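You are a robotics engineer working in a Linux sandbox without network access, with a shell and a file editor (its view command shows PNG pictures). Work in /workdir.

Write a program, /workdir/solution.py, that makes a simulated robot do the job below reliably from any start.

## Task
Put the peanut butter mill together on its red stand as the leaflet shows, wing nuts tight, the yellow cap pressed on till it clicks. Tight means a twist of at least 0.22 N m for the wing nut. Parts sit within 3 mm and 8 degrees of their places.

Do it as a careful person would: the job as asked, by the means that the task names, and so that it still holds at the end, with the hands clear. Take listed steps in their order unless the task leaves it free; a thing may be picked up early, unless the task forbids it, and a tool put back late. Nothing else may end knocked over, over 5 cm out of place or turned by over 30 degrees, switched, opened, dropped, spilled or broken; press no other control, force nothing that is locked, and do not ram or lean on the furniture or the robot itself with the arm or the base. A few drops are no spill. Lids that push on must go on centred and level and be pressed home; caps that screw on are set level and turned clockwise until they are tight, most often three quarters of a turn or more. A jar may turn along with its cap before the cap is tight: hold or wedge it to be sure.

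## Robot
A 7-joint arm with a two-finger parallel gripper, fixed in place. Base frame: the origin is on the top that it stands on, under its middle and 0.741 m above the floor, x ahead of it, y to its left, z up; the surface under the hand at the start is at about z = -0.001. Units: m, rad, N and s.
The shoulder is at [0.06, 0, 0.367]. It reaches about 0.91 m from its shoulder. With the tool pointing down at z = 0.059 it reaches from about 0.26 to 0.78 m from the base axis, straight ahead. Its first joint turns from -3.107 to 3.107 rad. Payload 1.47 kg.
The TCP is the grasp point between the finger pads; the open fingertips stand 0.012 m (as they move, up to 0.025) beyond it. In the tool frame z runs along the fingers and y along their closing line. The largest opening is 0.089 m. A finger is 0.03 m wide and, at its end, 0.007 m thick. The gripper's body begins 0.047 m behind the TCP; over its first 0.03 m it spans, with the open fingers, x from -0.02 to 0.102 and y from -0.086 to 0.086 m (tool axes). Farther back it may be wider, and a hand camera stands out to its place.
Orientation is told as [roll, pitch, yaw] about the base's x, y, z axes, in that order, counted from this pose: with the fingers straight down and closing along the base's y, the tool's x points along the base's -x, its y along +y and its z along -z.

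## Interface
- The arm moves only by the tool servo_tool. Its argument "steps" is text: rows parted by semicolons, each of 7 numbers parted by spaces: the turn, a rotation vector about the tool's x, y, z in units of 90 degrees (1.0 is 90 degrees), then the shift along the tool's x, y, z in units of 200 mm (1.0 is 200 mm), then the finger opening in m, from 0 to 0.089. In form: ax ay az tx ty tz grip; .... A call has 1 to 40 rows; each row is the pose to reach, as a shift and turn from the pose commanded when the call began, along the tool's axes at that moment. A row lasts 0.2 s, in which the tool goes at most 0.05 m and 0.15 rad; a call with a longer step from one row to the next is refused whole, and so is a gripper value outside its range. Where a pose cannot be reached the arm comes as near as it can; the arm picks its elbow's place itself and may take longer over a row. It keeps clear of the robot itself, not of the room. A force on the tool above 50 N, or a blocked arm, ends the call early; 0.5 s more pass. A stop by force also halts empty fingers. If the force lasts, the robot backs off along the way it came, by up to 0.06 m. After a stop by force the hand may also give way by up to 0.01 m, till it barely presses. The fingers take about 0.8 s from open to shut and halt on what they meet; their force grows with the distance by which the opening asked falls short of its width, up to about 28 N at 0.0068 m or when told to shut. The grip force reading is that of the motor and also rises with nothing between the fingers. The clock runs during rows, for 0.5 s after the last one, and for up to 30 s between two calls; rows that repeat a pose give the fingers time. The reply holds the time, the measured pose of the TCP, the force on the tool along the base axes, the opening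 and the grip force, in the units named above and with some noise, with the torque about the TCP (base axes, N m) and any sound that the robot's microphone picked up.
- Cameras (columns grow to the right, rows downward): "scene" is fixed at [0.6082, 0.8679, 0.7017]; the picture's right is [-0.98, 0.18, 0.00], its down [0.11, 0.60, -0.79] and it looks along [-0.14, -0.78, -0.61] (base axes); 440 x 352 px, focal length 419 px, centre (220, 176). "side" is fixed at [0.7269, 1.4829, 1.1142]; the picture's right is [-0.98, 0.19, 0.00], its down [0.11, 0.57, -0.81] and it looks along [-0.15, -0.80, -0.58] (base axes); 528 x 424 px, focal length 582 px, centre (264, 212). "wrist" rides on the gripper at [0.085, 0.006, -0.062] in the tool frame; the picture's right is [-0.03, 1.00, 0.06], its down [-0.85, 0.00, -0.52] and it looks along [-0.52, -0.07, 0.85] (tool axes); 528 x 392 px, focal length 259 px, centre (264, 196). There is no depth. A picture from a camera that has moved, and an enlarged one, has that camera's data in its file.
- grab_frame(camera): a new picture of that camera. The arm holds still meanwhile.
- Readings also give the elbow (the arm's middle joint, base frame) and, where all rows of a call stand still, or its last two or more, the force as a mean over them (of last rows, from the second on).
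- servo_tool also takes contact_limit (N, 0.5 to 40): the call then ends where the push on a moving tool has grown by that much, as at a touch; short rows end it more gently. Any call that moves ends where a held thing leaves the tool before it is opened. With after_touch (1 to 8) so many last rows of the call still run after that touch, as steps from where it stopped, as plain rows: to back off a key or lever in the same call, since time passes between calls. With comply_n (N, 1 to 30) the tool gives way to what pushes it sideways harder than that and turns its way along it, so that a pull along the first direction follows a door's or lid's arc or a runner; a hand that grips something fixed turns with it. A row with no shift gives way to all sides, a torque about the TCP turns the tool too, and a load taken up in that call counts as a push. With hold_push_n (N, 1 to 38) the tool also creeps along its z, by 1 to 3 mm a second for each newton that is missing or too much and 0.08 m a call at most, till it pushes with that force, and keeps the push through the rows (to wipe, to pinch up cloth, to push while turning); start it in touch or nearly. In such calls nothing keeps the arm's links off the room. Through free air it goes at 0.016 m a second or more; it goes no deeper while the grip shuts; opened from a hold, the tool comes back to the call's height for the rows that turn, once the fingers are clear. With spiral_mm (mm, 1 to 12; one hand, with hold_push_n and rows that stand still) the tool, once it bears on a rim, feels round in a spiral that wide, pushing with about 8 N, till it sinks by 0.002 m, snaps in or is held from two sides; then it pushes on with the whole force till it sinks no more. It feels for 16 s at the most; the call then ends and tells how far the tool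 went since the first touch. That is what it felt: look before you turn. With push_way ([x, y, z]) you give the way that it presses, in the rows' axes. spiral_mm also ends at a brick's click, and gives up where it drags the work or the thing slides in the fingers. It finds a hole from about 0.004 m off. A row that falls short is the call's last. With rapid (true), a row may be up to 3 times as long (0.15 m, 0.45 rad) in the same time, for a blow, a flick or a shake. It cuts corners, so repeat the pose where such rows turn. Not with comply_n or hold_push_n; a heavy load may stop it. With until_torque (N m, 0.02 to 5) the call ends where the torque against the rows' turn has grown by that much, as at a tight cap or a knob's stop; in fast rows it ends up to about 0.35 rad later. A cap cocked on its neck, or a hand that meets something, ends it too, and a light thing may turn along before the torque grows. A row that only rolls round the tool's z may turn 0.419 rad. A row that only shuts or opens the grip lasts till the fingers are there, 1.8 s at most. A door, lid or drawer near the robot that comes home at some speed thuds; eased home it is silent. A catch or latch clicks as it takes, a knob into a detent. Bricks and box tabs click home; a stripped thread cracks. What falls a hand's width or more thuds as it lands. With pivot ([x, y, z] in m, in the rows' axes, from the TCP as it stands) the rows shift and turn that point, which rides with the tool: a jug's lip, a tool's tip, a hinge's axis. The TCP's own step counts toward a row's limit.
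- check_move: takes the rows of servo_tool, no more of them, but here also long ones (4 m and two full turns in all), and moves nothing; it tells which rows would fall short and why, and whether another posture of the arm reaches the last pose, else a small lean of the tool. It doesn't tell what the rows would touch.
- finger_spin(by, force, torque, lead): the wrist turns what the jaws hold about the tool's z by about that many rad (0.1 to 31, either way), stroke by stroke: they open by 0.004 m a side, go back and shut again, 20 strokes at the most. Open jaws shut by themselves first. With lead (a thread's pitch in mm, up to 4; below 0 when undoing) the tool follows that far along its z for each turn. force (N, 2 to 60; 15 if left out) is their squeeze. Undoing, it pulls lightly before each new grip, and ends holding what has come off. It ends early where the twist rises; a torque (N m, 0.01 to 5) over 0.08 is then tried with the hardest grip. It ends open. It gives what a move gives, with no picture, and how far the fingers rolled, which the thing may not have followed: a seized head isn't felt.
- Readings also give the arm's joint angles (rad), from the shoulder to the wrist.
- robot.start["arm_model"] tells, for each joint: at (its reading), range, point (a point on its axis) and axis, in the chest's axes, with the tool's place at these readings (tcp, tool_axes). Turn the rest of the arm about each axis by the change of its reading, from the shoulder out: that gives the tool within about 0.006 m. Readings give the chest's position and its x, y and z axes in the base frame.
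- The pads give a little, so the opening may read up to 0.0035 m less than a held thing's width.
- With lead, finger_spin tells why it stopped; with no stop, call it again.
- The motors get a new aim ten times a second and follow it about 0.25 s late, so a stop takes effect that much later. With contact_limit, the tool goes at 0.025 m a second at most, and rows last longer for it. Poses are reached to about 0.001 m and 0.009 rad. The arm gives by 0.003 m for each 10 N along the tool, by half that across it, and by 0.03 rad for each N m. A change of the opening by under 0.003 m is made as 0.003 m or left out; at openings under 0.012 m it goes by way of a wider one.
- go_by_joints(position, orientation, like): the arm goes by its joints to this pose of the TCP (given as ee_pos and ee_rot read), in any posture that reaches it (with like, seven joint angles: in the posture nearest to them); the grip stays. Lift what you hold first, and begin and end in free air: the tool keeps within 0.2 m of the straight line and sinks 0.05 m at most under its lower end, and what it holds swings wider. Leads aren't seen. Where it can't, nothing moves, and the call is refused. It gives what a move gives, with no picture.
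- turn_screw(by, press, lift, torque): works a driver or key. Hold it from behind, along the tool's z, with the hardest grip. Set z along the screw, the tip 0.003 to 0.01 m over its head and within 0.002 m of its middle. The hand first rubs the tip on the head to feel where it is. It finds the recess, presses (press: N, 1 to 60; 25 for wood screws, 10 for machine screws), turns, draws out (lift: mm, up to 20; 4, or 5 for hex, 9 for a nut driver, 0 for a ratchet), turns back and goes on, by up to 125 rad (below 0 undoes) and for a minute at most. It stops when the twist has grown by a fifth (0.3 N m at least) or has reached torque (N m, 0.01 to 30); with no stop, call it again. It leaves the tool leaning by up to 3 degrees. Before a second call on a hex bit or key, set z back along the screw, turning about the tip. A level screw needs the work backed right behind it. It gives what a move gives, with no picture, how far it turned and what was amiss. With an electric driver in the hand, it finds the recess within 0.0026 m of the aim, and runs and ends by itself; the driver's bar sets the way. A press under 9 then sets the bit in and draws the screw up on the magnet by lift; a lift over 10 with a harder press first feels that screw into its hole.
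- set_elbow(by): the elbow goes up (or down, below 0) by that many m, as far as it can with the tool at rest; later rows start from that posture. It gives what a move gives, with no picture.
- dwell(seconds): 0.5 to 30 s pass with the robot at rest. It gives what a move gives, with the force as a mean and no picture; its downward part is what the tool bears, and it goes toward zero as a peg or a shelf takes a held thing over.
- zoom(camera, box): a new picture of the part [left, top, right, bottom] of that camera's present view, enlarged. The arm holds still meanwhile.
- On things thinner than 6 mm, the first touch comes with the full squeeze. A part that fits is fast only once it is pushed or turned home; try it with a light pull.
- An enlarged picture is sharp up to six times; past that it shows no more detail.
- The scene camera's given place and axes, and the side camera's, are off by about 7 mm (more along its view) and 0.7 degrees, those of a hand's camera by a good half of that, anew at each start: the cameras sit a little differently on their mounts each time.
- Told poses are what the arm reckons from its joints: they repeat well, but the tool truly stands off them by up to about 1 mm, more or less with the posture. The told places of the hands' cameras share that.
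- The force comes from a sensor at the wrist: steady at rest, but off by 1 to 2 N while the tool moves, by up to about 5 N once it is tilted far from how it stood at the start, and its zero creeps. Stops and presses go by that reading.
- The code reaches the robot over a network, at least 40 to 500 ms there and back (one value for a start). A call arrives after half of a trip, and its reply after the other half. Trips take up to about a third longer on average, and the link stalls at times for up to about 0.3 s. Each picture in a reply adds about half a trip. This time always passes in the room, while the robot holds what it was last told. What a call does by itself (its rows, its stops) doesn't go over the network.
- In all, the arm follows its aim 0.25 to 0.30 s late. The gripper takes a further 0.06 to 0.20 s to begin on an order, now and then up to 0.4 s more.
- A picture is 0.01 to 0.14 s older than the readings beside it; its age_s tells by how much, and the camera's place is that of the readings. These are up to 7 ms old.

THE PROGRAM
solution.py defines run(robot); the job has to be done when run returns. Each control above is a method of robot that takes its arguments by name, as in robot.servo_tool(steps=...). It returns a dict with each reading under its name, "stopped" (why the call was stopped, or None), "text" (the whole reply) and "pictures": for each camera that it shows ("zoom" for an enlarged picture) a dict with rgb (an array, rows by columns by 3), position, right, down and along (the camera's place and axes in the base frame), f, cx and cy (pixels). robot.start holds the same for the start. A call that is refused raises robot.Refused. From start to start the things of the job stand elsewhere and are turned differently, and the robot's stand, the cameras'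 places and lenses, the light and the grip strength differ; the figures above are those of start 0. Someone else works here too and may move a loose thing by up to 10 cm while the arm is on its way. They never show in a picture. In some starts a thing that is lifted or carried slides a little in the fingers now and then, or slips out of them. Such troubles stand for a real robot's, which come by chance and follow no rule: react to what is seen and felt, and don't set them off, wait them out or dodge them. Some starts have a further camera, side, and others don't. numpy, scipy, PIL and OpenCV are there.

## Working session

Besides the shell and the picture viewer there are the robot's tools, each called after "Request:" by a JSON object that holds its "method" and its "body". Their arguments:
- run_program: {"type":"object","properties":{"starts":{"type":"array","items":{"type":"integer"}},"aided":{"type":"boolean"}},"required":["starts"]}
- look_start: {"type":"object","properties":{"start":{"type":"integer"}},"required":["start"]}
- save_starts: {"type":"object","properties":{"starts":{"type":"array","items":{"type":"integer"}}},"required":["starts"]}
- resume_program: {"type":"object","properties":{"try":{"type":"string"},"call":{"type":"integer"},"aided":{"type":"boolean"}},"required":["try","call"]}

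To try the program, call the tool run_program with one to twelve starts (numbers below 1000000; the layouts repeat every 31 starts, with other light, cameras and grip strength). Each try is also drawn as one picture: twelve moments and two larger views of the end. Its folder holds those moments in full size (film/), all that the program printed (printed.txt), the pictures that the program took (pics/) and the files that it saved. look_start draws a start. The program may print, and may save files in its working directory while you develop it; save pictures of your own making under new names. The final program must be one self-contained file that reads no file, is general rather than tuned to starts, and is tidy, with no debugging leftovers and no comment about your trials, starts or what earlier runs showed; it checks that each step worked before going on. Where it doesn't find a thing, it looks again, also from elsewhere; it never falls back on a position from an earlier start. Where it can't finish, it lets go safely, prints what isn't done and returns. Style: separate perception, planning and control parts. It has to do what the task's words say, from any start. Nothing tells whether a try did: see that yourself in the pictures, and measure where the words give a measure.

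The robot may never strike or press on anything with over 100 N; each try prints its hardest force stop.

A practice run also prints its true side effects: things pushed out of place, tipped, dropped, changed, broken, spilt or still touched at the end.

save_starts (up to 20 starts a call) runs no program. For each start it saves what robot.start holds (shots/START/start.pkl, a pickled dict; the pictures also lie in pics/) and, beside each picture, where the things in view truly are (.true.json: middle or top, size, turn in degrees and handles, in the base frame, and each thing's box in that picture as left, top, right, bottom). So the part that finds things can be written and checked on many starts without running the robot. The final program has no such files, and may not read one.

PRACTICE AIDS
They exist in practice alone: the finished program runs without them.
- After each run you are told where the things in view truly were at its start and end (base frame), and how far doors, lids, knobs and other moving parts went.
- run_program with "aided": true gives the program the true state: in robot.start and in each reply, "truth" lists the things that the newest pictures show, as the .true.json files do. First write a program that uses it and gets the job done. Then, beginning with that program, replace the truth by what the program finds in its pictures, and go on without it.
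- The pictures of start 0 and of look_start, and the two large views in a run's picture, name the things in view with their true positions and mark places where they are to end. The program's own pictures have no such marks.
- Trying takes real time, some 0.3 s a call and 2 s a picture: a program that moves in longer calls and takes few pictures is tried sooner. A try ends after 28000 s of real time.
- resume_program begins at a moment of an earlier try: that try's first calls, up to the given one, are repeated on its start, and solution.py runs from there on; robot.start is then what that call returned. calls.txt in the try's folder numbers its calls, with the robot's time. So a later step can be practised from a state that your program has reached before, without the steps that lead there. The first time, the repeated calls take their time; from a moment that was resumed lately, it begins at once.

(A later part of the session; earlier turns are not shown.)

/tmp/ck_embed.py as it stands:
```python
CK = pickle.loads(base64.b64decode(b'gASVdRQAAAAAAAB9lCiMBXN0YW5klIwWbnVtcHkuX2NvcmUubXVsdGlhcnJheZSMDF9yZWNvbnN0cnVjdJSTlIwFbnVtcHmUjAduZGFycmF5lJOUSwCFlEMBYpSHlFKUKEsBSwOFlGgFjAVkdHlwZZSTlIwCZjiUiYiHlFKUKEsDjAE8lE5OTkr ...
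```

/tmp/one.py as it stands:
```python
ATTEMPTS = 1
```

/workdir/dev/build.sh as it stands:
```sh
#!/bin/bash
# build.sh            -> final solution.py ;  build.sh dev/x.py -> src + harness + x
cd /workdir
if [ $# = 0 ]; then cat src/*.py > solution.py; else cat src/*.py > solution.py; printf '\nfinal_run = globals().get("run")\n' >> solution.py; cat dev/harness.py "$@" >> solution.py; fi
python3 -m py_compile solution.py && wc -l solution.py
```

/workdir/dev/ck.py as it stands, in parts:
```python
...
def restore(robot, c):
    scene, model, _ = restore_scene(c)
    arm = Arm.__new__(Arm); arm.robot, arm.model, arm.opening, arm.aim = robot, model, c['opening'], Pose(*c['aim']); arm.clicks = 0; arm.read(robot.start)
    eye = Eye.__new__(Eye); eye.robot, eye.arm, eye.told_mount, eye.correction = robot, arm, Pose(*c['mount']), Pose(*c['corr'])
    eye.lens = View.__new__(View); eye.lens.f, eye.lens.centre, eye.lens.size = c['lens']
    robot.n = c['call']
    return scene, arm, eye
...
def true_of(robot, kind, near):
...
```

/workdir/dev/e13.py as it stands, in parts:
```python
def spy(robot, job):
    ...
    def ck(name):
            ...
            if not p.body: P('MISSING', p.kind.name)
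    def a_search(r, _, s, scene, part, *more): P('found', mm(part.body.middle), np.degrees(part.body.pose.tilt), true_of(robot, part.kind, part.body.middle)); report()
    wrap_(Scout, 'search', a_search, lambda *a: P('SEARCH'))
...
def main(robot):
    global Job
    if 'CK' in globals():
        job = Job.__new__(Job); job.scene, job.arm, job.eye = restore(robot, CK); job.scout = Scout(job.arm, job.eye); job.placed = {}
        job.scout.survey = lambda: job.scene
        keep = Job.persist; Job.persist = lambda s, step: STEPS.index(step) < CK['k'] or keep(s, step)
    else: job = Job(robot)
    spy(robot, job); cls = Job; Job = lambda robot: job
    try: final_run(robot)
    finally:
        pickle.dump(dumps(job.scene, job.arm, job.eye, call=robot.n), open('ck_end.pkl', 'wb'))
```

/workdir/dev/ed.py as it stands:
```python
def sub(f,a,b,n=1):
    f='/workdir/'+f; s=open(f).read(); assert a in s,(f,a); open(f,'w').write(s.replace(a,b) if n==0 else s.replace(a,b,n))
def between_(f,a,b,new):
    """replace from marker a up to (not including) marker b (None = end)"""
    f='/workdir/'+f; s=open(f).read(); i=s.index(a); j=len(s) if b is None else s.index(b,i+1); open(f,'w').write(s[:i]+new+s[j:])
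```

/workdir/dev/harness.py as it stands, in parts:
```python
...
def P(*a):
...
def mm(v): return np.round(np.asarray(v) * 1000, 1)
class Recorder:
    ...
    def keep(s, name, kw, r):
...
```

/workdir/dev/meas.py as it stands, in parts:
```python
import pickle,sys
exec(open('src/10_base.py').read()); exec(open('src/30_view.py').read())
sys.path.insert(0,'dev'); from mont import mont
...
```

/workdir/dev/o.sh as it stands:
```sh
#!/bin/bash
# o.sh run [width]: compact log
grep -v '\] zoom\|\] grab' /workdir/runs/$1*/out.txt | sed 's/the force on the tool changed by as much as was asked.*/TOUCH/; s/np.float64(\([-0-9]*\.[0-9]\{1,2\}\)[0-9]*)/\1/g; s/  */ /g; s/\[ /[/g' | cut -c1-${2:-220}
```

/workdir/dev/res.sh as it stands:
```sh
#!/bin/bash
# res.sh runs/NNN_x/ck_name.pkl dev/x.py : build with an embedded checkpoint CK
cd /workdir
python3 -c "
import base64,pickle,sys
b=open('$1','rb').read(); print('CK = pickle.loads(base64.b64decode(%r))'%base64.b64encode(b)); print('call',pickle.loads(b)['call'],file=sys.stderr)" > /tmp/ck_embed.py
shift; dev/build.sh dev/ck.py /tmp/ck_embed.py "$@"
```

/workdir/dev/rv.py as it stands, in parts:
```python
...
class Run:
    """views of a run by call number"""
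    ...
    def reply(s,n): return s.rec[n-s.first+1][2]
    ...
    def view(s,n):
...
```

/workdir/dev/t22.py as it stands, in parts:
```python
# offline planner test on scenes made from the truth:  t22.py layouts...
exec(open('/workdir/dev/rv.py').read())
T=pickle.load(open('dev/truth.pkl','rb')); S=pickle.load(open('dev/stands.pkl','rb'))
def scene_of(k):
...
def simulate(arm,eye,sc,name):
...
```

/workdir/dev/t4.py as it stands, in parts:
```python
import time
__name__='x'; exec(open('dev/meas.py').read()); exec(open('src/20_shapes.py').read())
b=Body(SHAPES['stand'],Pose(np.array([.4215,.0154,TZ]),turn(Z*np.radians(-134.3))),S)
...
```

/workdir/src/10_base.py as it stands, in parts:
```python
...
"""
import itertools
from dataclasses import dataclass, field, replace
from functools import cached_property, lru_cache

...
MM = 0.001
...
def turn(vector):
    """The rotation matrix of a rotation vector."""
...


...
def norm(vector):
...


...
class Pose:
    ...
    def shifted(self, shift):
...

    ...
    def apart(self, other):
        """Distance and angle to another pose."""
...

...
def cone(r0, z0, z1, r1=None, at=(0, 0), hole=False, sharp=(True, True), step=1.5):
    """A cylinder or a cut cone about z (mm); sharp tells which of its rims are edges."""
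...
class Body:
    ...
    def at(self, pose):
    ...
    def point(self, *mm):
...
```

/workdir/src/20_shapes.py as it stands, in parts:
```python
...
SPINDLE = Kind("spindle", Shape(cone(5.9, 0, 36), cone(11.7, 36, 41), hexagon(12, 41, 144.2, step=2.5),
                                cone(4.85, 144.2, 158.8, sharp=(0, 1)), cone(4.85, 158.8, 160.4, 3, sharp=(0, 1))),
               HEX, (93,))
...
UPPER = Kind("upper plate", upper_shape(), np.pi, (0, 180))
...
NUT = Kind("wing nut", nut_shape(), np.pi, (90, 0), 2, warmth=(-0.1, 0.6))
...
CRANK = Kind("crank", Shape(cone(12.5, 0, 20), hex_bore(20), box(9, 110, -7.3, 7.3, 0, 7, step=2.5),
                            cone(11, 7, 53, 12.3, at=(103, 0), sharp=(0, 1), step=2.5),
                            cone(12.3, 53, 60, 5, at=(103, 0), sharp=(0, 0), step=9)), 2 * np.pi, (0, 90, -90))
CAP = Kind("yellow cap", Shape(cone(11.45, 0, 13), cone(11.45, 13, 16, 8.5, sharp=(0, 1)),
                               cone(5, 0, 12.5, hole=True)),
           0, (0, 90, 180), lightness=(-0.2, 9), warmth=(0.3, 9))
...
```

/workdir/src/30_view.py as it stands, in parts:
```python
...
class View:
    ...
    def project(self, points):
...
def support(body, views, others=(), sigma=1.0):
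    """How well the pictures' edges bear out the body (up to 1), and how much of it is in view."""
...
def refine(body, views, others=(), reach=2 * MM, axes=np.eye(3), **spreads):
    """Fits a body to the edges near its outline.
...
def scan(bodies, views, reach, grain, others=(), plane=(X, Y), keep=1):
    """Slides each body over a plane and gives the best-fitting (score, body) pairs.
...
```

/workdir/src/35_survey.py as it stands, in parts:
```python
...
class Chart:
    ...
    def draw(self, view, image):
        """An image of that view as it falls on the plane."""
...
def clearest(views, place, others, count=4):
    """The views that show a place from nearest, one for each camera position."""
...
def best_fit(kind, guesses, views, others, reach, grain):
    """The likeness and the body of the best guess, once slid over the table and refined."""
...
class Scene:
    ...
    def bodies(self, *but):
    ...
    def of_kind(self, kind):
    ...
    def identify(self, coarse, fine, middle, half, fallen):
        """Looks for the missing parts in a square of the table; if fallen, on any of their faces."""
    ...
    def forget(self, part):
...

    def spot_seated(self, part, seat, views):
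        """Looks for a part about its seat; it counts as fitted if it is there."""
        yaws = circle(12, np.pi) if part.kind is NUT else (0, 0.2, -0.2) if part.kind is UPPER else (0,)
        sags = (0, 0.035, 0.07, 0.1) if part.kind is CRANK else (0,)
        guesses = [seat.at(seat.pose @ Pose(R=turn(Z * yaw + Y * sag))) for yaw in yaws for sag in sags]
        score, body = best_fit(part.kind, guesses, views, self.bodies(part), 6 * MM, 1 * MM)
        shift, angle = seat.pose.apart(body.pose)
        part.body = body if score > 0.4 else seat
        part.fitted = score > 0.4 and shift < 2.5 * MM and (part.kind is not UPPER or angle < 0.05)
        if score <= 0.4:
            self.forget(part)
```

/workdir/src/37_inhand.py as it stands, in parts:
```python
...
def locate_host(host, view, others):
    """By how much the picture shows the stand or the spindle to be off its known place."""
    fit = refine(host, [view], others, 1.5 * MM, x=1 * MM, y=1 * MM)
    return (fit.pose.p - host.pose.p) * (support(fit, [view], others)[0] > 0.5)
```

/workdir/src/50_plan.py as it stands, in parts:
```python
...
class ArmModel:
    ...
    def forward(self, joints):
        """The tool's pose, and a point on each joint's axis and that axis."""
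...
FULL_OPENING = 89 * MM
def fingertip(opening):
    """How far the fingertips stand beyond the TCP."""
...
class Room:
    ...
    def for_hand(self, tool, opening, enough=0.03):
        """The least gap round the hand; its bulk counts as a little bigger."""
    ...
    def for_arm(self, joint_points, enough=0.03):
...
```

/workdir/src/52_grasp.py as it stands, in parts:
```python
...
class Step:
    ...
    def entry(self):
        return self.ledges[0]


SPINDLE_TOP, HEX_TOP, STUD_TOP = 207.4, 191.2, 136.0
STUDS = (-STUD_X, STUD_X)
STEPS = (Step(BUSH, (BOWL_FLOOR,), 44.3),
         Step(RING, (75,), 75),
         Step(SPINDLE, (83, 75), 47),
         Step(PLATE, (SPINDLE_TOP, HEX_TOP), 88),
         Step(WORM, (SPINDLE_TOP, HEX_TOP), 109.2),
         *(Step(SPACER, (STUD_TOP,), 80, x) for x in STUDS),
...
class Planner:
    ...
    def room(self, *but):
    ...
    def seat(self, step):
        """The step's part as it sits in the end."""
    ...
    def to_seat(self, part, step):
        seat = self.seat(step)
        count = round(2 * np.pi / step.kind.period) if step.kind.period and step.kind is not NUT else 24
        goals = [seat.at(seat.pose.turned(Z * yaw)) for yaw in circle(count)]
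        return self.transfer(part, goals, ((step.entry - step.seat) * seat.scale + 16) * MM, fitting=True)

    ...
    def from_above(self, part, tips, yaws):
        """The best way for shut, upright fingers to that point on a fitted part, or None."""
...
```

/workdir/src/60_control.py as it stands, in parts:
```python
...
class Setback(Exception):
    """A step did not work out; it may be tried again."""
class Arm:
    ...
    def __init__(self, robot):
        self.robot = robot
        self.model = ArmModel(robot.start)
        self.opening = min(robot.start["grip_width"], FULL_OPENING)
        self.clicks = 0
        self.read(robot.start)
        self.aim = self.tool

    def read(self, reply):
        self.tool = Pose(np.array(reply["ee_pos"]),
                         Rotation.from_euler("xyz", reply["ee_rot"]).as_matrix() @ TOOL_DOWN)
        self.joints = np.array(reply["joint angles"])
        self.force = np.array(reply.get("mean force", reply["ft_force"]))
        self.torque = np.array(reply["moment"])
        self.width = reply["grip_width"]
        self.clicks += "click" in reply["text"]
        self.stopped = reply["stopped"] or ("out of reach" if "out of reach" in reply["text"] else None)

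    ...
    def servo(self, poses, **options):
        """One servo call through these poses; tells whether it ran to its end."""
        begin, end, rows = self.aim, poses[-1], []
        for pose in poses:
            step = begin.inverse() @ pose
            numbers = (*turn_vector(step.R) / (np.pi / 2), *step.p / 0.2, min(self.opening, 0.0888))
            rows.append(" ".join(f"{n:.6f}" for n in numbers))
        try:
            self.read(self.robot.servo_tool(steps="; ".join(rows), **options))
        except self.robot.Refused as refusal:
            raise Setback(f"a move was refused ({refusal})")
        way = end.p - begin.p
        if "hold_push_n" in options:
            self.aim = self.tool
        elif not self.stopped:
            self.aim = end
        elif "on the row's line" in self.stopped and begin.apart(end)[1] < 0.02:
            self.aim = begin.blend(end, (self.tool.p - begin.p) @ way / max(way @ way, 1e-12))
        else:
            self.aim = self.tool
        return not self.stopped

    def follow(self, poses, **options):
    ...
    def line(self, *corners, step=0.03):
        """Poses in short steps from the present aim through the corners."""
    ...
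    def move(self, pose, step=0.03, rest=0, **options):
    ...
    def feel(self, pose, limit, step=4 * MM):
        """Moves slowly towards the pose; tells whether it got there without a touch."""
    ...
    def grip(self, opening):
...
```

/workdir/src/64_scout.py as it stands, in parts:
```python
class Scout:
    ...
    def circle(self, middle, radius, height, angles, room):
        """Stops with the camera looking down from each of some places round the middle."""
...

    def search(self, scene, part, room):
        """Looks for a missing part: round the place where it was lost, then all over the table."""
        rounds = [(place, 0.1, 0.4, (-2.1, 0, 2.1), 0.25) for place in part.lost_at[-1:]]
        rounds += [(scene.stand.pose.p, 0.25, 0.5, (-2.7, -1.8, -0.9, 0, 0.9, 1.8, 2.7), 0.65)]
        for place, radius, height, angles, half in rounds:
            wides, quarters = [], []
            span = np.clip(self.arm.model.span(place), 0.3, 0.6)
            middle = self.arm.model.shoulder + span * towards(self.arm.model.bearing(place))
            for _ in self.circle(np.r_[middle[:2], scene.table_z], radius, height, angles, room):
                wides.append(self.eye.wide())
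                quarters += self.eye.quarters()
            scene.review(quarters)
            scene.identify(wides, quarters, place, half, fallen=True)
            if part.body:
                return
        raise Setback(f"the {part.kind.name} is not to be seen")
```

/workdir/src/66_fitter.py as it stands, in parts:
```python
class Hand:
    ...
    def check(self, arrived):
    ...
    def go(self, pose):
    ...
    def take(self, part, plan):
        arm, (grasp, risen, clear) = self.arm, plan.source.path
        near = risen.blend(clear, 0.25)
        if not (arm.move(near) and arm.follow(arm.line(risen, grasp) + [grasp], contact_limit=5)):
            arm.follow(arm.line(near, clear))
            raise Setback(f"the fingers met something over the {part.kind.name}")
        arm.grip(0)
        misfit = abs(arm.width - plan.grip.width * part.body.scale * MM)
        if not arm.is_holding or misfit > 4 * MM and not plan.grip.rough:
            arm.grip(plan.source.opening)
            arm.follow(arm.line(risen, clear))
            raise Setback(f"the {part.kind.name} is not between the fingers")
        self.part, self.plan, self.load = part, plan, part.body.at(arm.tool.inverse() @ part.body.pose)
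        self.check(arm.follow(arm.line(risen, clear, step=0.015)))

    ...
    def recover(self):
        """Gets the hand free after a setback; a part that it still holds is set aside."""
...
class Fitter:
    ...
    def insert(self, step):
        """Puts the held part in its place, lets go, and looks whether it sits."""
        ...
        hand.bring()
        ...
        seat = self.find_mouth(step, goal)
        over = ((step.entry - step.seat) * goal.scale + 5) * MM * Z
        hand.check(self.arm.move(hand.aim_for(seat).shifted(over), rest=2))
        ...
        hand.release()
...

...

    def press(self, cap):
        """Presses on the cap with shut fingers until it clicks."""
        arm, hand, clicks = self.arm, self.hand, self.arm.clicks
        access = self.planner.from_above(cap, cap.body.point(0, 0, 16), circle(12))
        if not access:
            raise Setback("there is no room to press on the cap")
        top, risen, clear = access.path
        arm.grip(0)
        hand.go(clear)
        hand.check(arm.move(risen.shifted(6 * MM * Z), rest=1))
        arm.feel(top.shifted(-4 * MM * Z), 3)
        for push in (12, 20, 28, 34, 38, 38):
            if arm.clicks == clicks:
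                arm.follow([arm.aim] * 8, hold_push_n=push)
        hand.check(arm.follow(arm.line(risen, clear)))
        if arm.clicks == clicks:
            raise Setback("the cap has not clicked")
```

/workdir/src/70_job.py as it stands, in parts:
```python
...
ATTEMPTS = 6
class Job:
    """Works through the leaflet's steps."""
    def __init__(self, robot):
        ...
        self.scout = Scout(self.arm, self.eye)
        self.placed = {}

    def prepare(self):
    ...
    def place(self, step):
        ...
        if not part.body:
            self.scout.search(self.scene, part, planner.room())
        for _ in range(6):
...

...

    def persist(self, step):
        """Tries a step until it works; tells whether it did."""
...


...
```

View /workdir/v/a.png

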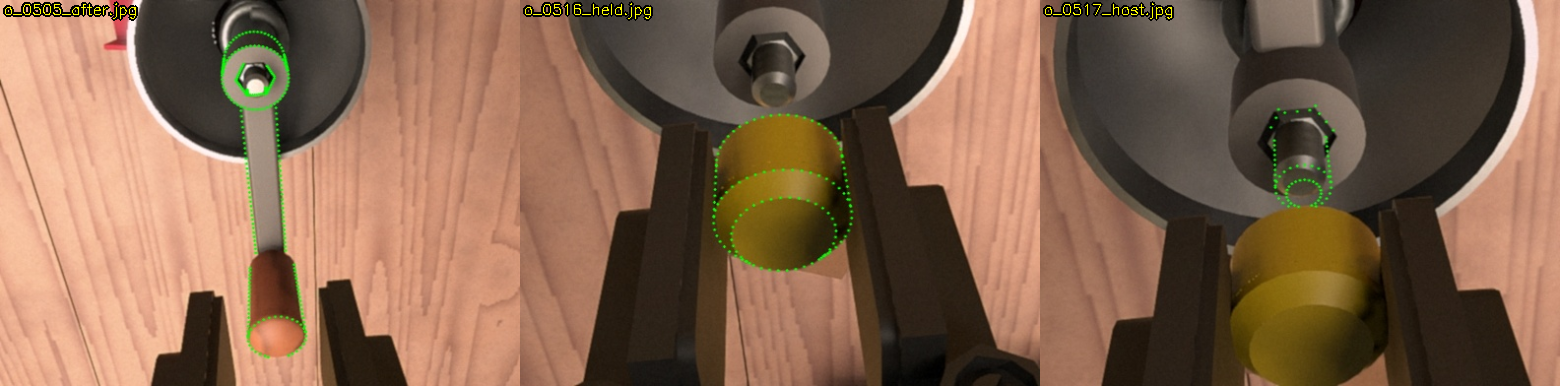

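```bash
cd /workdir && dev/o.sh 021 | grep -v '^ \['; cat > /tmp/a.py <<'E'
exec(open('/workdir/dev/rv.py').read())
R=Run('runs/020_start44'); sc=R.scene; sp=sc.of_kind(SPINDLE)[0].body; ims=[]
for n in (517,500):
    v=R.view(n); others=[b for b in sc.bodies() if b is not sp and (n==517 or b.shape is not CRANK.shape)]
    f=scan([sp],[v],3*MM,.6*MM,others)[0][1]; f=refine(f,[v],others,1*MM,x=1*MM,y=1*MM); print(mm(f.pose.p-sp.pose.p),support(f,[v],others),support(sp,[v],others), true_of(type('r',(),{'truth':R.reply(n)['truth']}),SPINDLE,sp.middle))
    c=v.project(sp.point(0,0,152))
    for im in (cv2.resize(v.rgb[...,::-1],None,fx=3,fy=3,interpolation=cv2.INTER_CUBIC),draw([f],v,3,False,others)): ims.append(cv2.getRectSubPix(im,(400,500),tuple(map(float,c*3))))
cv2.imwrite('v/a.png',np.hstack(ims))
E
python3 /tmp/a.py
```

```text
scale 0.9552992785908533 stand [532.4 272.2 -0.9] 2.111900019292758
===== 13 crank call 488
refit True [-0.9 -0.2 0. ] [0. 0. -0.1] [0.77 1. ] d[-0.1 0.4 0.2] yaw -70.0 tilt 0
take [l0.00 y74 c0.0 > l0.00 y154 c0.2 =0.9] w14.6
inhand True [0.3 -0. 0. ] [0. -0. -0.3] [0.74 0.73] d[-0.4 1.3 0.1] yaw 3.0 tilt 0
host [0.8 0. 0. ] [0.61 0.15]
gap 0.4 [0. 0.3] d[-0.1 1.4 -0.5] yaw 4.0 tilt 0
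seated False [3.5 0.7 0. ] [-0.1 2. 0.1] [0.81 0.91] d[3.6 1.9 -3.1] yaw 3.0 tilt 5
PRINT Setback: the crank is not seen in its seat.
PRINT Not done: crank, yellow cap
PRINT calls 505 real 31 cpu 3 sim 856.7
[2.4 0.5 0. ] (np.float64(0.6179057866886797), np.float64(0.2501765209051555)) (np.float64(0.2640870132529933), np.float64(0.27787593261873755)) d[ 0.8  0.7 -0.6] yaw 123.0 tilt 1
[ 1. -0.  0.] (np.float64(0.30525535144277965), np.float64(0.4054640863923849)) (np.float64(0.27185278638740523), np.float64(0.3980878743600883)) d[-0.2  0.7 -0.6] yaw 123.0 tilt 0
```

View /workdir/v/a.png

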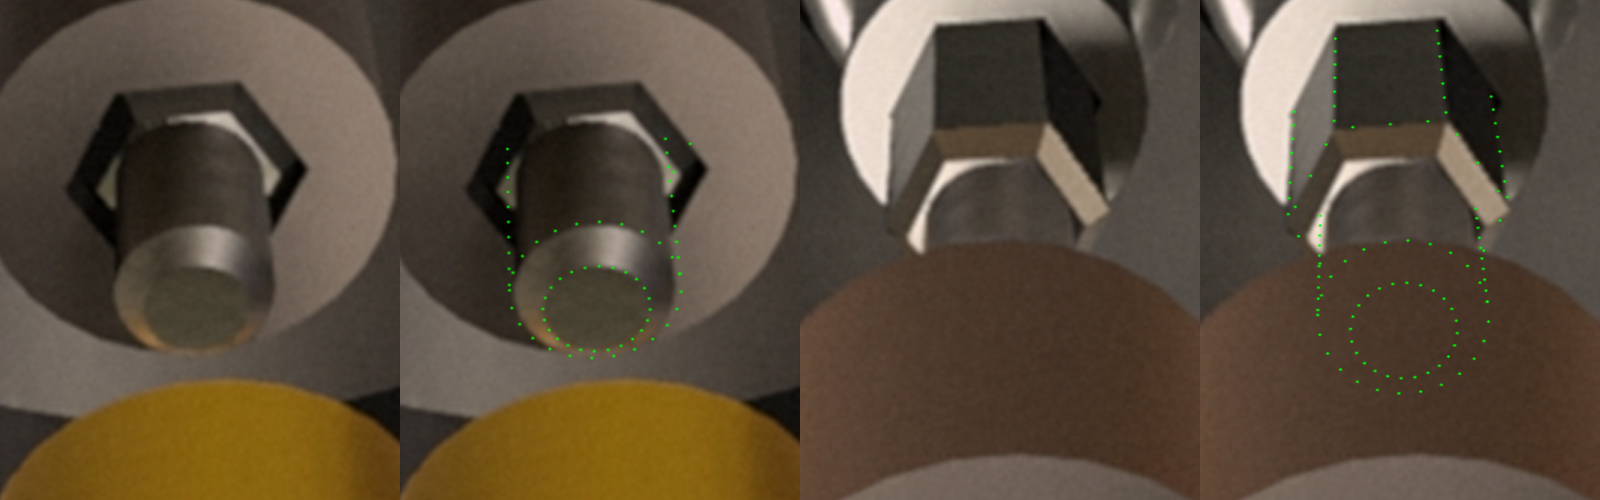

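```bash
cd /workdir && python3 - <<'E'
exec(open('/workdir/dev/ed.py').read())
sub('src/20_shapes.py','cone(4.85, 144.2, 158.8, sharp=(0, 1)), cone(4.85, 158.8, 160.4, 3, sharp=(0, 1))','cone(4.5, 144.2, 158.8, sharp=(0, 1)), cone(4.5, 158.8, 160.4, 2.9, sharp=(0, 1))')
sub('src/35_survey.py','shift < 2.5 * MM and','shift < 5 * MM and')
between_('src/37_inhand.py','    fit = refine(host',None,'''    guesses = host, scan([host], [view], 3.5 * MM, 0.6 * MM, others)[0][1]
    fits = [refine(guess, [view], others, 1.2 * MM, x=1 * MM, y=1 * MM) for guess in guesses]
    scores = [support(fit, [view], others)[0] - 20 * norm(fit.pose.p - host.pose.p) for fit in fits]
    return (fits[np.argmax(scores)].pose.p - host.pose.p) * (max(scores) > 0.45)


''')
E
dev/res.sh runs/019_start44/ck_13.pkl dev/e13.py /tmp/one.py
```

```text
2258 solution.pycall 488
```

Request:
{"method": "resume_program", "body": {"try": "019_start44", "call": 488, "aided": true}}

```text
start 44: the program ran to its end; ended at 902 s after 45 calls; force stops 0; side effects: none; picture: runs/022_start44/film.png
truly, at the start (base frame, m): brass bush middle [0.44, 0.456, 0.014], turned 126.0 degrees; white thrust ring middle [0.504, 0.39, 0.003], turned -4.0 degrees; mill spindle middle [0.313, 0.255, 0.08], turned 118.0 degrees; toothed grinding plate middle [0.429, 0.146, 0.009], turned -142.0 degrees; feed worm middle [0.412, 0.253, 0.03], turned 18.0 degrees; red upper plate middle [0.74, 0.311, 0.011], turned 2.0 degrees; black spacer middle [0.679, 0.051, 0.008], turned 90.0 degrees; blue spring middle [0.699, 0.168, 0.007], turned -81.0 degrees; black spacer middle [0.569, 0.19, 0.008], turned 59.0 degrees; blue spring middle [0.495, 0.14, 0.007], turned 149.0 degrees; steel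 hopper middle [0.295, 0.384, 0.027], turned -172.0 degrees; mill crank middle [0.615, 0.382, 0.028], turned -70.0 degrees; wing nut middle [0.413, 0.024, 0.007], turned -157.0 degrees; wing nut middle [0.494, 0.451, 0.007], turned 178.0 degrees; yellow end cap middle [0.185, 0.196, 0.007], turned -134.0 degrees
truly, at the end (base frame, m): mill spindle middle [0.533, 0.273, 0.12], turned 122.0 degrees; toothed grinding plate middle [0.532, 0.273, 0.093], turned -177.0 degrees; feed worm middle [0.533, 0.273, 0.135], turned 2.0 degrees; red upper plate middle [0.532, 0.273, 0.105], turned 2.0 degrees; black spacer middle [0.6, 0.275, 0.085], turned 92.0 degrees; blue spring middle [0.601, 0.275, 0.109], turned -65.0 degrees; steel hopper middle [0.533, 0.273, 0.135], turned 157.0 degrees; mill crank middle [0.584, 0.275, 0.192], turned 2.0 degrees; wing nut middle [0.463, 0.27, 0.128], turned 10.0 degrees; wing nut middle [0.601, 0.275, 0.128], turned -150.0 degrees; yellow end cap middle [0.534, 0.273, 0.195], turned -117.0 degrees; spindle block middle [0.313, 0.255, 0.019], turned -22.0 degrees; leaflet middle [0.587, 0.639, 0.123], turned 3.0 degrees
[533] Setback: the cap has not clicked.
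[533] Not done: yellow cap
[533] calls 533 real 133 cpu 5 sim 902.5
```

```bash
cd /workdir && dev/o.sh 022 260 | tail -22
```

```text
inhand True [0.3 0.1 0. ] [-0. 0. 0.1] [0.75 0.96] d[-0.9 0.2 -0.1] yaw -117.0 tilt 0
host [-2.1 1. 0. ] [0.71 0.28]
 [518] servo t875 [534.8 272.4 230.5] F [-0.1 0.2 0. ] M [-0.02 -0.02 0.01] w 21.7 28.3 
 [519] servo t879 {'contact_limit': 5} [535.4 273.5 217.8] F [-0.3 0. 0.7] M [0.01 0. 0.02] w 21.7 28.1 stopped in row 18: TOUCH
gap 0.3 [0.7 0.9] d[-0.2 0.4 0. ] yaw -117.0 tilt 0
 [520] servo t880 [535.1 272.4 217.7] F [-0.2 -0.1 -0.1] M [0.03 -0.03 0.03] w 28.9 0.1 
 [521] servo t882 [535. 272.4 301.9] F [-0.4 0. 0. ] M [0. -0.07 0.01] w 28.9 0.1 
seated True [2.8 1.3 0. ] [0. 0. 0.] [0.93 1. ] d[2.6 1.8 0.3] yaw -117.0 tilt 1
 [523] servo t884 [535.1 272.4 301.5] F [-0.2 -0.2 -0.1] M [0.04 -0.03 0.01] w 0.0 22.8 
 [524] servo t885 [535.7 273.9 296. ] F [-0.4 -0.1 0. ] M [0.02 -0.06 0.01] w 0.0 22.8 
 [525] servo t886 [535.4 273.5 242.2] F [-0.3 0. -0.3] M [0.01 -0.04 0.02] w 0.0 22.3 
 [526] servo t888 {'contact_limit': 3} [535.5 273.7 228.6] F [-0.4 0.2 0.6] M [-0.01 -0.03 0.01] w 0.0 22.5 stopped in row 5: TOUCH
 [527] servo t890 {'hold_push_n': 12} [538.2 275.1 228.2] F [-1.7 -0.6 11.5] M [-0.03 0.04 0.02] w 0.0 22.3 
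 [528] servo t892 {'hold_push_n': 20} [538.6 275.5 227.3] F [-3.4 -1.4 20.2] M [-0.1 0.13 0.01] w 0.0 21.8 heard: snap
 [529] servo t894 {'hold_push_n': 28} [539.3 275.8 227.2] F [-6.1 -3.5 27.6] M [-0.13 0.24 0.02] w 0.0 21.7 
 [530] servo t897 {'hold_push_n': 34} [539.7 276.1 227.1] F [-8.5 -5.2 33.2] M [-0.19 0.29 0. ] w 0.0 21.8 
 [531] servo t899 {'hold_push_n': 38} [540.3 276.3 227. ] F [-10.1 -6.2 38. ] M [-0.27 0.4 -0.01] w 0.0 21.8 
 [532] servo t901 {'hold_push_n': 38} [540.6 276. 227.2] F [-9.9 -5.2 37.5] M [-0.24 0.38 0. ] w 0.0 22.2 
 [533] servo t902 [530.6 271.1 270. ] F [-0.3 0.1 -0.7] M [0. -0.06 0.01] w 0.0 23.0 
PRINT Setback: the cap has not clicked.
PRINT Not done: yellow cap
PRINT calls 533 real 133 cpu 5 sim 902.5
```

```bash
cd /workdir && python3 - <<'E'
exec(open('/workdir/dev/ed.py').read())
f='src/60_control.py'
sub(f,'        self.clicks = 0\n','        self.has_clicked = False\n')
sub(f,'''        self.clicks += "click" in reply["text"]\n''','''        self.has_clicked |= bool(re.search("heard: .*(click|snap)", reply["text"]))\n''')
sub(f,'''        if "hold_push_n" in options:
            self.aim = self.tool
''','''        if "hold_push_n" in options:
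            self.aim = Pose(np.r_[end.p[:2], self.tool.p[2]], end.R)
''')
sub('src/10_base.py','import itertools\n','import itertools\nimport re\n')
sub('dev/ck.py','arm.clicks = 0','arm.has_clicked = False')
f='src/66_fitter.py'
sub(f,'        self.part, self.plan, self.load = part, plan,','        arm.has_clicked = False\n        self.part, self.plan, self.load = part, plan,')
between_(f,'    def press(self',None,'''    def press(self, cap):
        """Presses on the cap with shut fingers, harder and harder, until it clicks."""
        arm, hand = self.arm, self.hand
        access = self.planner.from_above(cap, cap.body.point(0, 0, 16), circle(12))
        if not access:
            raise Setback("there is no room to press on the cap")
        top, risen, clear = access.path
        arm.grip(0)
        hand.go(clear)
        hand.check(arm.move(risen.shifted(6 * MM * Z), rest=1))
        if arm.feel(top.shifted(-6 * MM * Z), 3, 2 * MM):
            cap.fitted = False
            raise Setback("the cap is not under the fingers")
        for push in (10, 17, 24, 30, 35, 38):
            if not arm.has_clicked:
                arm.follow([arm.aim] * 8, hold_push_n=push)
        if not arm.has_clicked:
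            arm.feel(arm.aim.shifted(-3 * MM * Z), 7, 0.3 * MM)
        hand.check(arm.follow(arm.line(risen, clear)))
        if not arm.has_clicked:
            raise Setback("the cap has not clicked")


''')
f='src/35_survey.py'
between_(f,'    def spot_seated',None,'''    def fit_over(self, part, seat, views, heights=(0,)):
        """The likeness and the body of a part that is about its seat, or by any of these heights over it."""
        yaws = circle(12, np.pi) if part.kind is NUT else (0, 0.2, -0.2) if part.kind is UPPER else (0,)
        sags = (0, 0.035, 0.07, 0.1) if part.kind is CRANK else (0,)
        guesses = [seat.at(seat.pose @ Pose(height * Z, turn(Z * yaw + Y * sag)))
                   for yaw, sag, height in itertools.product(yaws, sags, heights)]
        return best_fit(part.kind, guesses, views, self.bodies(part), 6 * MM, 1 * MM)

    def spot_seated(self, part, seat, views):
        """Looks whether a part that was let go on its seat is there."""
        score, body = self.fit_over(part, seat, views)
        shift, angle = seat.pose.apart(body.pose)
        part.body = body if score > 0.4 else seat
        part.fitted = score > 0.4 and shift < 5 * MM and (part.kind is not UPPER or angle < 0.05)
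        if score <= 0.4:
            self.forget(part)

    def spot_threaded(self, part, seat, rise, views):
        """Looks for a missing part on its way down to its seat, which is that long."""
        views = clearest(views, seat.middle + 0.01 * Z, self.fixed)
        score, body = self.fit_over(part, seat, views, np.arange(0, rise + 1 * MM, 2 * MM)) if views else (0, None)
        if score > 0.58:
            part.body = body
            if body.pose.p[2] < seat.pose.p[2] + 3 * MM:
                self.spot_seated(part, seat, views)


''')
f='src/64_scout.py'
sub(f,'def search(self, scene, part, room):','def search(self, planner, part, step):')
sub(f,'        rounds = [(place, 0.1','        scene, room = planner.scene, planner.room()\n        rounds = [(place, 0.1')
sub(f,'''            scene.identify(wides, quarters, place, half, fallen=True)
''','''            scene.identify(wides, quarters, place, half, fallen=True)
            if not part.body:
                scene.spot_threaded(part, planner.seat(step), step.rise * scene.scale, quarters)
''')
f='src/52_grasp.py'
sub(f,'''        return self.ledges[0]
''','''        return self.ledges[0]

    @property
    def rise(self):
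        """The length (m) of its way down."""
        return (self.entry - self.seat) * MM
''')
sub(f,'((step.entry - step.seat) * seat.scale + 16) * MM','step.rise * seat.scale + 0.016')
sub('src/66_fitter.py','over = ((step.entry - step.seat) * goal.scale + 5) * MM * Z','over = (step.rise * goal.scale + 5 * MM) * Z')
f='src/70_job.py'
sub(f,'self.scout.search(self.scene, part, planner.room())','self.scout.search(planner, part, step)')
sub(f,'        self.placed = {}\n','        self.hand, self.placed = None, {}\n')
between_(f,'    def persist(self',None,'''    def withdraw(self):
        """Leaves the hand empty and well clear of everything."""
        self.hand.recover()
        self.arm.move(self.arm.aim.shifted(0.1 * Z))
        self.arm.grip(FULL_OPENING)

    def persist(self, action, *arguments):
        """Tries an action until it works; tells whether it did."""
        for attempt in range(ATTEMPTS):
            try:
                if attempt and self.hand:
                    self.hand.recover()
                action(*arguments)
                return True
            except Setback as setback:
                print(f"Setback: {setback}.")
        return False


def run(robot):
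    job, left = Job(robot), list(STEPS)
    if job.persist(job.prepare):
        while left and job.persist(job.do, left[0]):
            left.pop(0)
        job.persist(job.withdraw)
    print("Not done: " + ", ".join(step.kind.name for step in left) if left else "The mill is put together.")
''')
f='dev/e13.py'
sub(f,'def a_search(r, _, s, scene, part, *more)','def a_search(r, _, s, planner, part, *more)')
sub(f,"job.placed = {}\n","job.placed = {}; job.hand = None\n")
sub(f,"Job.persist = lambda s, step: STEPS.index(step) < CK['k'] or keep(s, step)","Job.persist = lambda s, action, *a: bool(a) and STEPS.index(a[0]) < CK['k'] or keep(s, action, *a)")
open('/tmp/pull.py','w').write('''
_main = main
def main(robot):
    _main(robot); job = Job(robot); arm = job.arm; cap = job.scene.of_kind(CAP)[0].body
    g = Pose(cap.point(0, 0, 4) + fingertip(0.022) * Z, arm.aim.R); arm.grip(0.035); arm.move(g.shifted(0.03 * Z)); arm.feel(g, 4); arm.grip(0)
    for k in range(5): arm.move(arm.aim.shifted(1 * MM * Z), rest=2); robot.grab_frame(camera='wrist'); P(true_of(robot, CAP, cap.middle), true_of(robot, SPINDLE, job.scene.of_kind(SPINDLE)[0].body.middle))
    arm.move(g); arm.grip(0.035); arm.move(g.shifted(0.1 * Z))
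''')
E
dev/res.sh runs/019_start44/ck_13.pkl dev/e13.py /tmp/one.py /tmp/pull.py
```

```text
2300 solution.pycall 488
```

Request:
{"method": "resume_program", "body": {"try": "019_start44", "call": 488, "aided": true}}

```text
start 44: the program ran to its end; ended at 919 s after 61 calls; force stops 0; side effects: none; picture: runs/023_start44/film.png
truly, at the start (base frame, m): brass bush middle [0.44, 0.456, 0.014], turned 126.0 degrees; white thrust ring middle [0.504, 0.39, 0.003], turned -4.0 degrees; mill spindle middle [0.313, 0.255, 0.08], turned 118.0 degrees; toothed grinding plate middle [0.429, 0.146, 0.009], turned -142.0 degrees; feed worm middle [0.412, 0.253, 0.03], turned 18.0 degrees; red upper plate middle [0.74, 0.311, 0.011], turned 2.0 degrees; black spacer middle [0.679, 0.051, 0.008], turned 90.0 degrees; blue spring middle [0.699, 0.168, 0.007], turned -81.0 degrees; black spacer middle [0.569, 0.19, 0.008], turned 59.0 degrees; blue spring middle [0.495, 0.14, 0.007], turned 149.0 degrees; steel hopper middle [0.295, 0.384, 0.027], turned -172.0 degrees; mill crank middle [0.615, 0.382, 0.028], turned -70.0 degrees; wing nut middle [0.413, 0.024, 0.007], turned -157.0 degrees; wing nut middle [0.494, 0.451, 0.007], turned 178.0 degrees; yellow end cap middle [0.185, 0.196, 0.007], turned -134.0 degrees
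truly, at the end (base frame, m): mill spindle middle [0.533, 0.273, 0.121], turned 122.0 degrees; toothed grinding plate middle [0.532, 0.273, 0.093], turned -177.0 degrees; feed worm middle [0.533, 0.273, 0.135], turned 2.0 degrees; red upper plate middle [0.532, 0.273, 0.105], turned 2.0 degrees; black spacer middle [0.6, 0.275, 0.085], turned 92.0 degrees; blue spring middle [0.601, 0.275, 0.109], turned -65.0 degrees; steel hopper middle [0.533, 0.273, 0.135], turned 159.0 degrees; mill crank middle [0.585, 0.276, 0.192], turned 2.0 degrees; wing nut middle [0.463, 0.27, 0.128], turned 10.0 degrees; wing nut middle [0.601, 0.275, 0.128], turned -150.0 degrees; yellow end cap middle [0.534, 0.274, 0.195], turned -117.0 degrees; spindle block middle [0.313, 0.255, 0.019], turned -22.0 degrees; leaflet middle [0.587, 0.639, 0.123], turned 3.0 degrees
[532] The mill is put together.
[549] calls 549 real 141 cpu 5 sim 918.5
```

```bash
cd /workdir && dev/o.sh 023 200 | tail -26
```

```text
 [526] servo t889 {'contact_limit': 3} [536.6 274.3 228.7] F [-0.5 0. 0.7] M [0. -0.04 0.02] w 0.0 21.7 stopped in row 11: TOUCH
 [527] servo t891 {'hold_push_n': 10} [537.6 274.9 228.3] F [-1.2 -0.6 9.9] M [-0.03 0.06 0.01] w 0.0 21.5 
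 [528] servo t893 {'hold_push_n': 17} [539.5 276. 227.7] F [-2.8 -1.2 17.1] M [-0.07 0.08 0.01] w 0.0 22.1 
 [529] servo t895 {'hold_push_n': 24} [539.8 275.9 227.1] F [-4.5 -2.4 22.9] M [-0.13 0.23 0.02] w 0.0 22.2 heard: snap
 [530] servo t897 [535.4 273.7 279.7] F [-0.2 -0.1 -0.3] M [0.03 -0.02 0.02] w 0.0 22.7 
 [531] servo t898 [535.8 273.4 380.6] F [0. 0.2 -0.2] M [-0.01 -0.01 0.01] w 0.0 22.5 
 [532] servo t900 [536. 273.6 380.2] F [-0.1 0.1 -0.1] M [0. -0.02 0.01] w 88.9 0.0 
PRINT The mill is put together.
 [533] servo t902 [536. 273.6 380.1] F [-0.1 -0.1 -0.2] M [0.03 -0.02 0.01] w 35.3 0.1 
 [534] servo t904 [536.3 274.4 232. ] F [-0.2 0.1 0. ] M [0. -0.04 0.01] w 35.3 0.2 
 [535] servo t906 {'contact_limit': 4} [536.1 274.1 201.1] F [0. 0. -0.1] M [0.02 -0.02 0.02] w 35.3 0.0 
 [536] servo t908 [536. 273.7 202.2] F [-0.1 -0.1 0.3] M [0. -0.04 0.02] w 23.9 27.9 
 [537] servo t909 [535.8 273.6 202.2] F [0.3 0. -0.1] M [0.01 -0.03 0.01] w 23.9 28.1 
d[-1.6 0.3 -1.7] yaw -117.0 tilt 1 d[0.8 1.7 0.4] yaw 122.0 tilt 1
 [539] servo t910 [535.9 273.7 202.3] F [0.1 0. -0.3] M [0.01 -0.02 0.02] w 23.9 28.0 
d[-1.6 0.3 -1.7] yaw -117.0 tilt 1 d[0.8 1.7 0.4] yaw 122.0 tilt 1
 [541] servo t912 [535.9 273.8 202.8] F [-0.3 0.1 -1.6] M [0.02 -0.07 0.01] w 23.9 27.8 
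d[-1.6 0.3 -1.7] yaw -117.0 tilt 1 d[0.8 1.7 0.4] yaw 122.0 tilt 1
 [543] servo t913 [535.7 273.8 203.6] F [0.1 0. -4.4] M [0.03 -0.03 0.01] w 23.9 27.9 
d[-1.6 0.3 -0.7] yaw -117.0 tilt 1 d[0.8 0.7 0.4] yaw 122.0 tilt 1
 [545] servo t914 [535.6 273.7 204. ] F [-0.3 -0.1 -5.9] M [0.05 -0.07 0.02] w 23.9 28.2 
d[-1.6 0.3 0.3] yaw -117.0 tilt 1 d[-0.2 0.7 1.4] yaw 122.0 tilt 1
 [547] servo t916 [536.2 273.4 202.1] F [-0.4 0.5 1. ] M [-0.01 -0.05 0.04] w 23.9 27.6 
 [548] servo t917 [535.4 273.6 200.7] F [-0.4 0. -0.2] M [0.02 -0.08 0. ] w 35.0 0.2 
 [549] servo t918 [535.3 273.1 301. ] F [0.1 0. 0.1] M [0.02 0.01 0.01] w 35.0 0.1 
PRINT calls 549 real 141 cpu 5 sim 918.5
```

```bash
cd /workdir && python3 - <<'E'
exec(open('/workdir/dev/ed.py').read())
f='src/60_control.py'
sub(f,'''        if "hold_push_n" in options:
            self.aim = Pose(np.r_[end.p[:2], self.tool.p[2]], end.R)
        elif not self.stopped:
            self.aim = end
''','''        if not self.stopped:
            self.aim = end if norm(self.tool.p - end.p) < 4 * MM or norm(self.force) > 4 else self.tool
''')
E
dev/res.sh runs/019_start44/ck_13.pkl dev/e13.py /tmp/one.py /tmp/pull.py
```

```text
2298 solution.pycall 488
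```

Request:
{"method": "resume_program", "body": {"try": "019_start44", "call": 488, "aided": true}}

```text
start 44: the program ran to its end; ended at 921 s after 61 calls; force stops 0; side effects: none; picture: runs/024_start44/film.png
truly, at the start (base frame, m): brass bush middle [0.44, 0.456, 0.014], turned 126.0 degrees; white thrust ring middle [0.504, 0.39, 0.003], turned -4.0 degrees; mill spindle middle [0.313, 0.255, 0.08], turned 118.0 degrees; toothed grinding plate middle [0.429, 0.146, 0.009], turned -142.0 degrees; feed worm middle [0.412, 0.253, 0.03], turned 18.0 degrees; red upper plate middle [0.74, 0.311, 0.011], turned 2.0 degrees; black spacer middle [0.679, 0.051, 0.008], turned 90.0 degrees; blue spring middle [0.699, 0.168, 0.007], turned -81.0 degrees; black spacer middle [0.569, 0.19, 0.008], turned 59.0 degrees; blue spring middle [0.495, 0.14, 0.007], turned 149.0 degrees; steel hopper middle [0.295, 0.384, 0.027], turned -172.0 degrees; mill crank middle [0.615, 0.382, 0.028], turned -70.0 degrees; wing nut middle [0.413, 0.024, 0.007], turned -157.0 degrees; wing nut middle [0.494, 0.451, 0.007], turned 178.0 degrees; yellow end cap middle [0.185, 0.196, 0.007], turned -134.0 degrees
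truly, at the end (base frame, m): mill spindle middle [0.533, 0.274, 0.121], turned 122.0 degrees; toothed grinding plate middle [0.533, 0.274, 0.093], turned -177.0 degrees; feed worm middle [0.533, 0.274, 0.135], turned 2.0 degrees; red upper plate middle [0.532, 0.273, 0.105], turned 2.0 degrees; black spacer middle [0.6, 0.275, 0.085], turned 92.0 degrees; blue spring middle [0.601, 0.275, 0.109], turned -65.0 degrees; steel hopper middle [0.533, 0.273, 0.135], turned 160.0 degrees; mill crank middle [0.585, 0.276, 0.192], turned 2.0 degrees; wing nut middle [0.463, 0.27, 0.128], turned 10.0 degrees; wing nut middle [0.601, 0.275, 0.128], turned -150.0 degrees; yellow end cap middle [0.535, 0.274, 0.195], turned -117.0 degrees; spindle block middle [0.313, 0.255, 0.019], turned -22.0 degrees; leaflet middle [0.587, 0.639, 0.123], turned 3.0 degrees
[532] The mill is put together.
[549] calls 549 real 128 cpu 5 sim 921.1
```

```bash
cd /workdir && dev/o.sh 024 200 | tail -25; (python3 dev/t22.py $(seq 0 2 30) > /tmp/t22a.txt 2>&1 &  python3 dev/t22.py $(seq 1 2 29) > /tmp/t22b.txt 2>&1 & ) ; sleep 540; cat /tmp/t22a.txt /tmp/t22b.txt
```

```text
 [527] servo t893 {'hold_push_n': 10} [537.6 274.7 228.3] F [-1.4 -0.6 9.8] M [-0.02 0.04 0.02] w 0.0 21.5 
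 [528] servo t895 {'hold_push_n': 17} [539.3 275.2 227.8] F [-2.6 -1.2 17. ] M [-0.01 0.06 0.02] w 0.0 22.2 
 [529] servo t897 {'hold_push_n': 24} [539.3 275.9 227.2] F [-3.5 -2.2 23. ] M [-0.11 0.21 0.01] w 0.0 22.4 heard: snap
 [530] servo t898 [535.1 273.1 278.5] F [-0.5 0.1 -0.7] M [-0.02 -0.07 0.01] w 0.0 22.7 
 [531] servo t900 [535. 273.3 378.4] F [-0.3 0.3 -0.4] M [-0.03 -0.06 0.02] w 0.0 22.5 
 [532] servo t902 [535.8 273.2 378.7] F [-0.1 -0.1 -0.1] M [0.04 -0.02 0.01] w 88.9 0.0 
PRINT The mill is put together.
 [533] servo t904 [535.7 273.3 378.7] F [-0.1 0. -0.1] M [0.01 -0.02 0.01] w 35.3 0.0 
 [534] servo t905 [535.7 273.9 248.8] F [-0.2 0. 0.2] M [0.01 -0.04 0.01] w 35.3 0.1 
 [535] servo t908 {'contact_limit': 4} [535.7 273.8 218.3] F [-0.2 0.1 -0.1] M [0.01 -0.04 0.02] w 35.3 0.1 
 [536] servo t909 [535.7 273.8 218.3] F [-0.3 -0.1 -0.1] M [0.01 -0.06 0.01] w 21.7 27.9 
 [537] servo t911 [535.4 273.6 218.4] F [0.2 0.4 -2.5] M [0. -0.07 0.02] w 21.7 27.9 
d[-1.5 0.6 -1.7] yaw -117.0 tilt 1 d[0.8 1.7 0.4] yaw 122.0 tilt 1
 [539] servo t912 [535.5 273.5 219.4] F [-0.1 -0.1 -4.2] M [0.04 0.04 0.02] w 21.7 28.0 
d[-1.5 0.6 -0.7] yaw -117.0 tilt 1 d[-0.2 0.7 1.4] yaw 122.0 tilt 1
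 [541] servo t914 [535.3 273.4 219.6] F [-0.3 0.1 -5.6] M [0.02 -0.02 0.02] w 21.7 28.3 
d[-1.5 0.6 0.3] yaw -117.0 tilt 1 d[-0.2 0.7 1.4] yaw 122.0 tilt 1
 [543] servo t915 [535.3 273.5 220.1] F [-0.9 -0.3 -8. ] M [0.03 -0.03 0.02] w 21.7 27.7 
d[-1.5 0.6 0.3] yaw -117.0 tilt 1 d[0.8 0.7 1.4] yaw 122.0 tilt 1
 [545] servo t916 [535.4 273.5 220.1] F [-1. -0.3 -8.4] M [0. -0.03 0.02] w 21.7 27.7 
d[-1.5 0.6 0.3] yaw -117.0 tilt 1 d[0.8 0.7 1.4] yaw 122.0 tilt 1
 [547] servo t918 [536.6 273.8 218.7] F [-0.6 -0.1 -0.1] M [-0.01 -0.05 0.01] w 21.7 27.6 
 [548] servo t920 [535.5 273.3 217.8] F [-0.3 0.2 0. ] M [-0.01 -0.05 0.01] w 35.0 0.1 
 [549] servo t921 [535.9 273.9 317.9] F [-0.4 0. -0.3] M [0.01 -0.06 0.02] w 34.6 0.1 
PRINT calls 549 real 128 cpu 5 sim 921.1
0 24 s legs 55 stagings 1 
2 27 s legs 63 stagings 0 
4 37 s legs 63 stagings 3 
6 40 s legs 56 stagings 1 
  wing nut r0.51 [w38 l0.80 y16 c0.0 > l-0.77 y-24 c0.0 =1.0] NOROUTE01 9s
8 37 s legs 62 stagings 2 
  crank r0.50 [w25 l0.55 y89 c1.0 > l0.55 y-68 c0.0 =2.9] 2s
10 27 s legs 62 stagings 1 
12 31 s legs 63 stagings 2 
14 33 s legs 60 stagings 2 
16 32 s legs 55 stagings 1 
18 29 s legs 56 stagings 1 
20 27 s legs 55 stagings 0 
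  yellow cap r0.37  NONE 4s
22 20 s legs 52 stagings 0 
24 27 s legs 58 stagings 1 
26 29 s legs 70 stagings 1 
28 34 s legs 68 stagings 3 
30 31 s legs 60 stagings 1 
  brass bush r0.22 [w32 l-0.20 y3 c0.3 > l-0.20 y-7 c0.4 =1.7] NOROUTE01 7s
1 30 s legs 58 stagings 2 
3 31 s legs 65 stagings 3 
5 33 s legs 62 stagings 2 
  blue spring r0.29  NONE 4s
7 32 s legs 55 stagings 1 
9 28 s legs 63 stagings 3 
11 22 s legs 56 stagings 1 
13 22 s legs 60 stagings 0 
15 25 s legs 68 stagings 0 
17 30 s legs 62 stagings 1 
  yellow cap r0.27 [w23 l0.00 y41 c0.5 > l0.00 y1 c0.0 =0.9] NOROUTE01 3s
19 30 s legs 55 stagings 1 
21 28 s legs 59 stagings 1 
23 29 s legs 65 stagings 2 
25 26 s legs 61 stagings 1 
27 28 s legs 52 stagings 1 
29 30 s legs 63 stagings 0 
```

```bash
cd /workdir && python3 dev/t23.py 20:14 5:8 5:9 17:14 30:0; cat > /tmp/a.py <<'E'
__name__='x'; exec(open('/workdir/dev/t22.py').read())
keep=plan_route
def plan_route(model,room,a,b,op,load=None):
    r=keep(model,room,a,b,op,load)
    if not r:
        for q in (a,b):
            t,p,_=model.forward(q); print(' q',q,mm(t.p),'hand',mm(room.for_hand(t,op)),'arm',mm(room.for_arm(p)),'op',op)
    return r
for k,K in ((6,'nut'),(30,'bush'),(17,'a')): os.environ['K']=K; simulate(*scene_of(k),k)
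E
python3 /tmp/a.py
```

```text
20:14 yellow cap r0.37 {'room': 184, 'ik': 80}
5:8 blue spring r0.30 {'ok': 35, 'room': 103, 'ik': 118, 'path': 8}
5:9 blue spring r0.29 {'room': 138, 'ik': 118, 'path': 8}
17:14 yellow cap r0.27 {'ik': 134, 'room': 65, 'path': 14, 'ok': 51}
30:0 brass bush r0.22 {'ik': 314, 'path': 68, 'ok': 73, 'room': 73}
 q [ 0.83  0.92 -0.26  1.59 -0.86  1.85  2.52] [516.2  68.6 219.3] hand 30.0 arm 30.0 op 0.05366832917705736
 q [-0.62  1.    0.93  2.55  0.2  -0.76 -1.09] [520.4 191.   93.1] hand 25.9 arm 30.0 op 0.05366832917705736
6 8 s legs 12 stagings 0 
  wing nut r0.51 [w38 l0.80 y16 c0.0 > l-0.77 y-24 c0.0 =1.0] NOROUTE01 7s
 q [-1.58  0.72  1.8   2.19 -0.75  1.25 -2.57] [489.9  -1.4 292.9] hand 30.0 arm 30.0 op 0.0477206982543641
 q [ 0.47 -0.19  0.    2.98 -0.02  0.55 -0.04] [251.1  96.  113.2] hand 30.0 arm 30.0 op 0.0477206982543641
30 8 s legs 2 stagings 0 
  brass bush r0.22 [w32 l-0.20 y3 c0.3 > l-0.20 y-7 c0.4 =1.7] NOROUTE01 8s
 q [ 0.29 -0.25  0.    2.4  -0.    0.99 -0.61] [427.7 110.4 295. ] hand 30.0 arm 30.0 op 0.037843516209476305
 q [ 0.32 -0.01  0.    2.97  0.    0.19 -0.73] [312.   83.   92.6] hand 4.0 arm 30.0 op 0.037843516209476305
17 18 s legs 25 stagings 0 
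  yellow cap r0.27 [w23 l0.00 y41 c0.5 > l0.00 y1 c0.0 =0.9] NOROUTE01 3s
```

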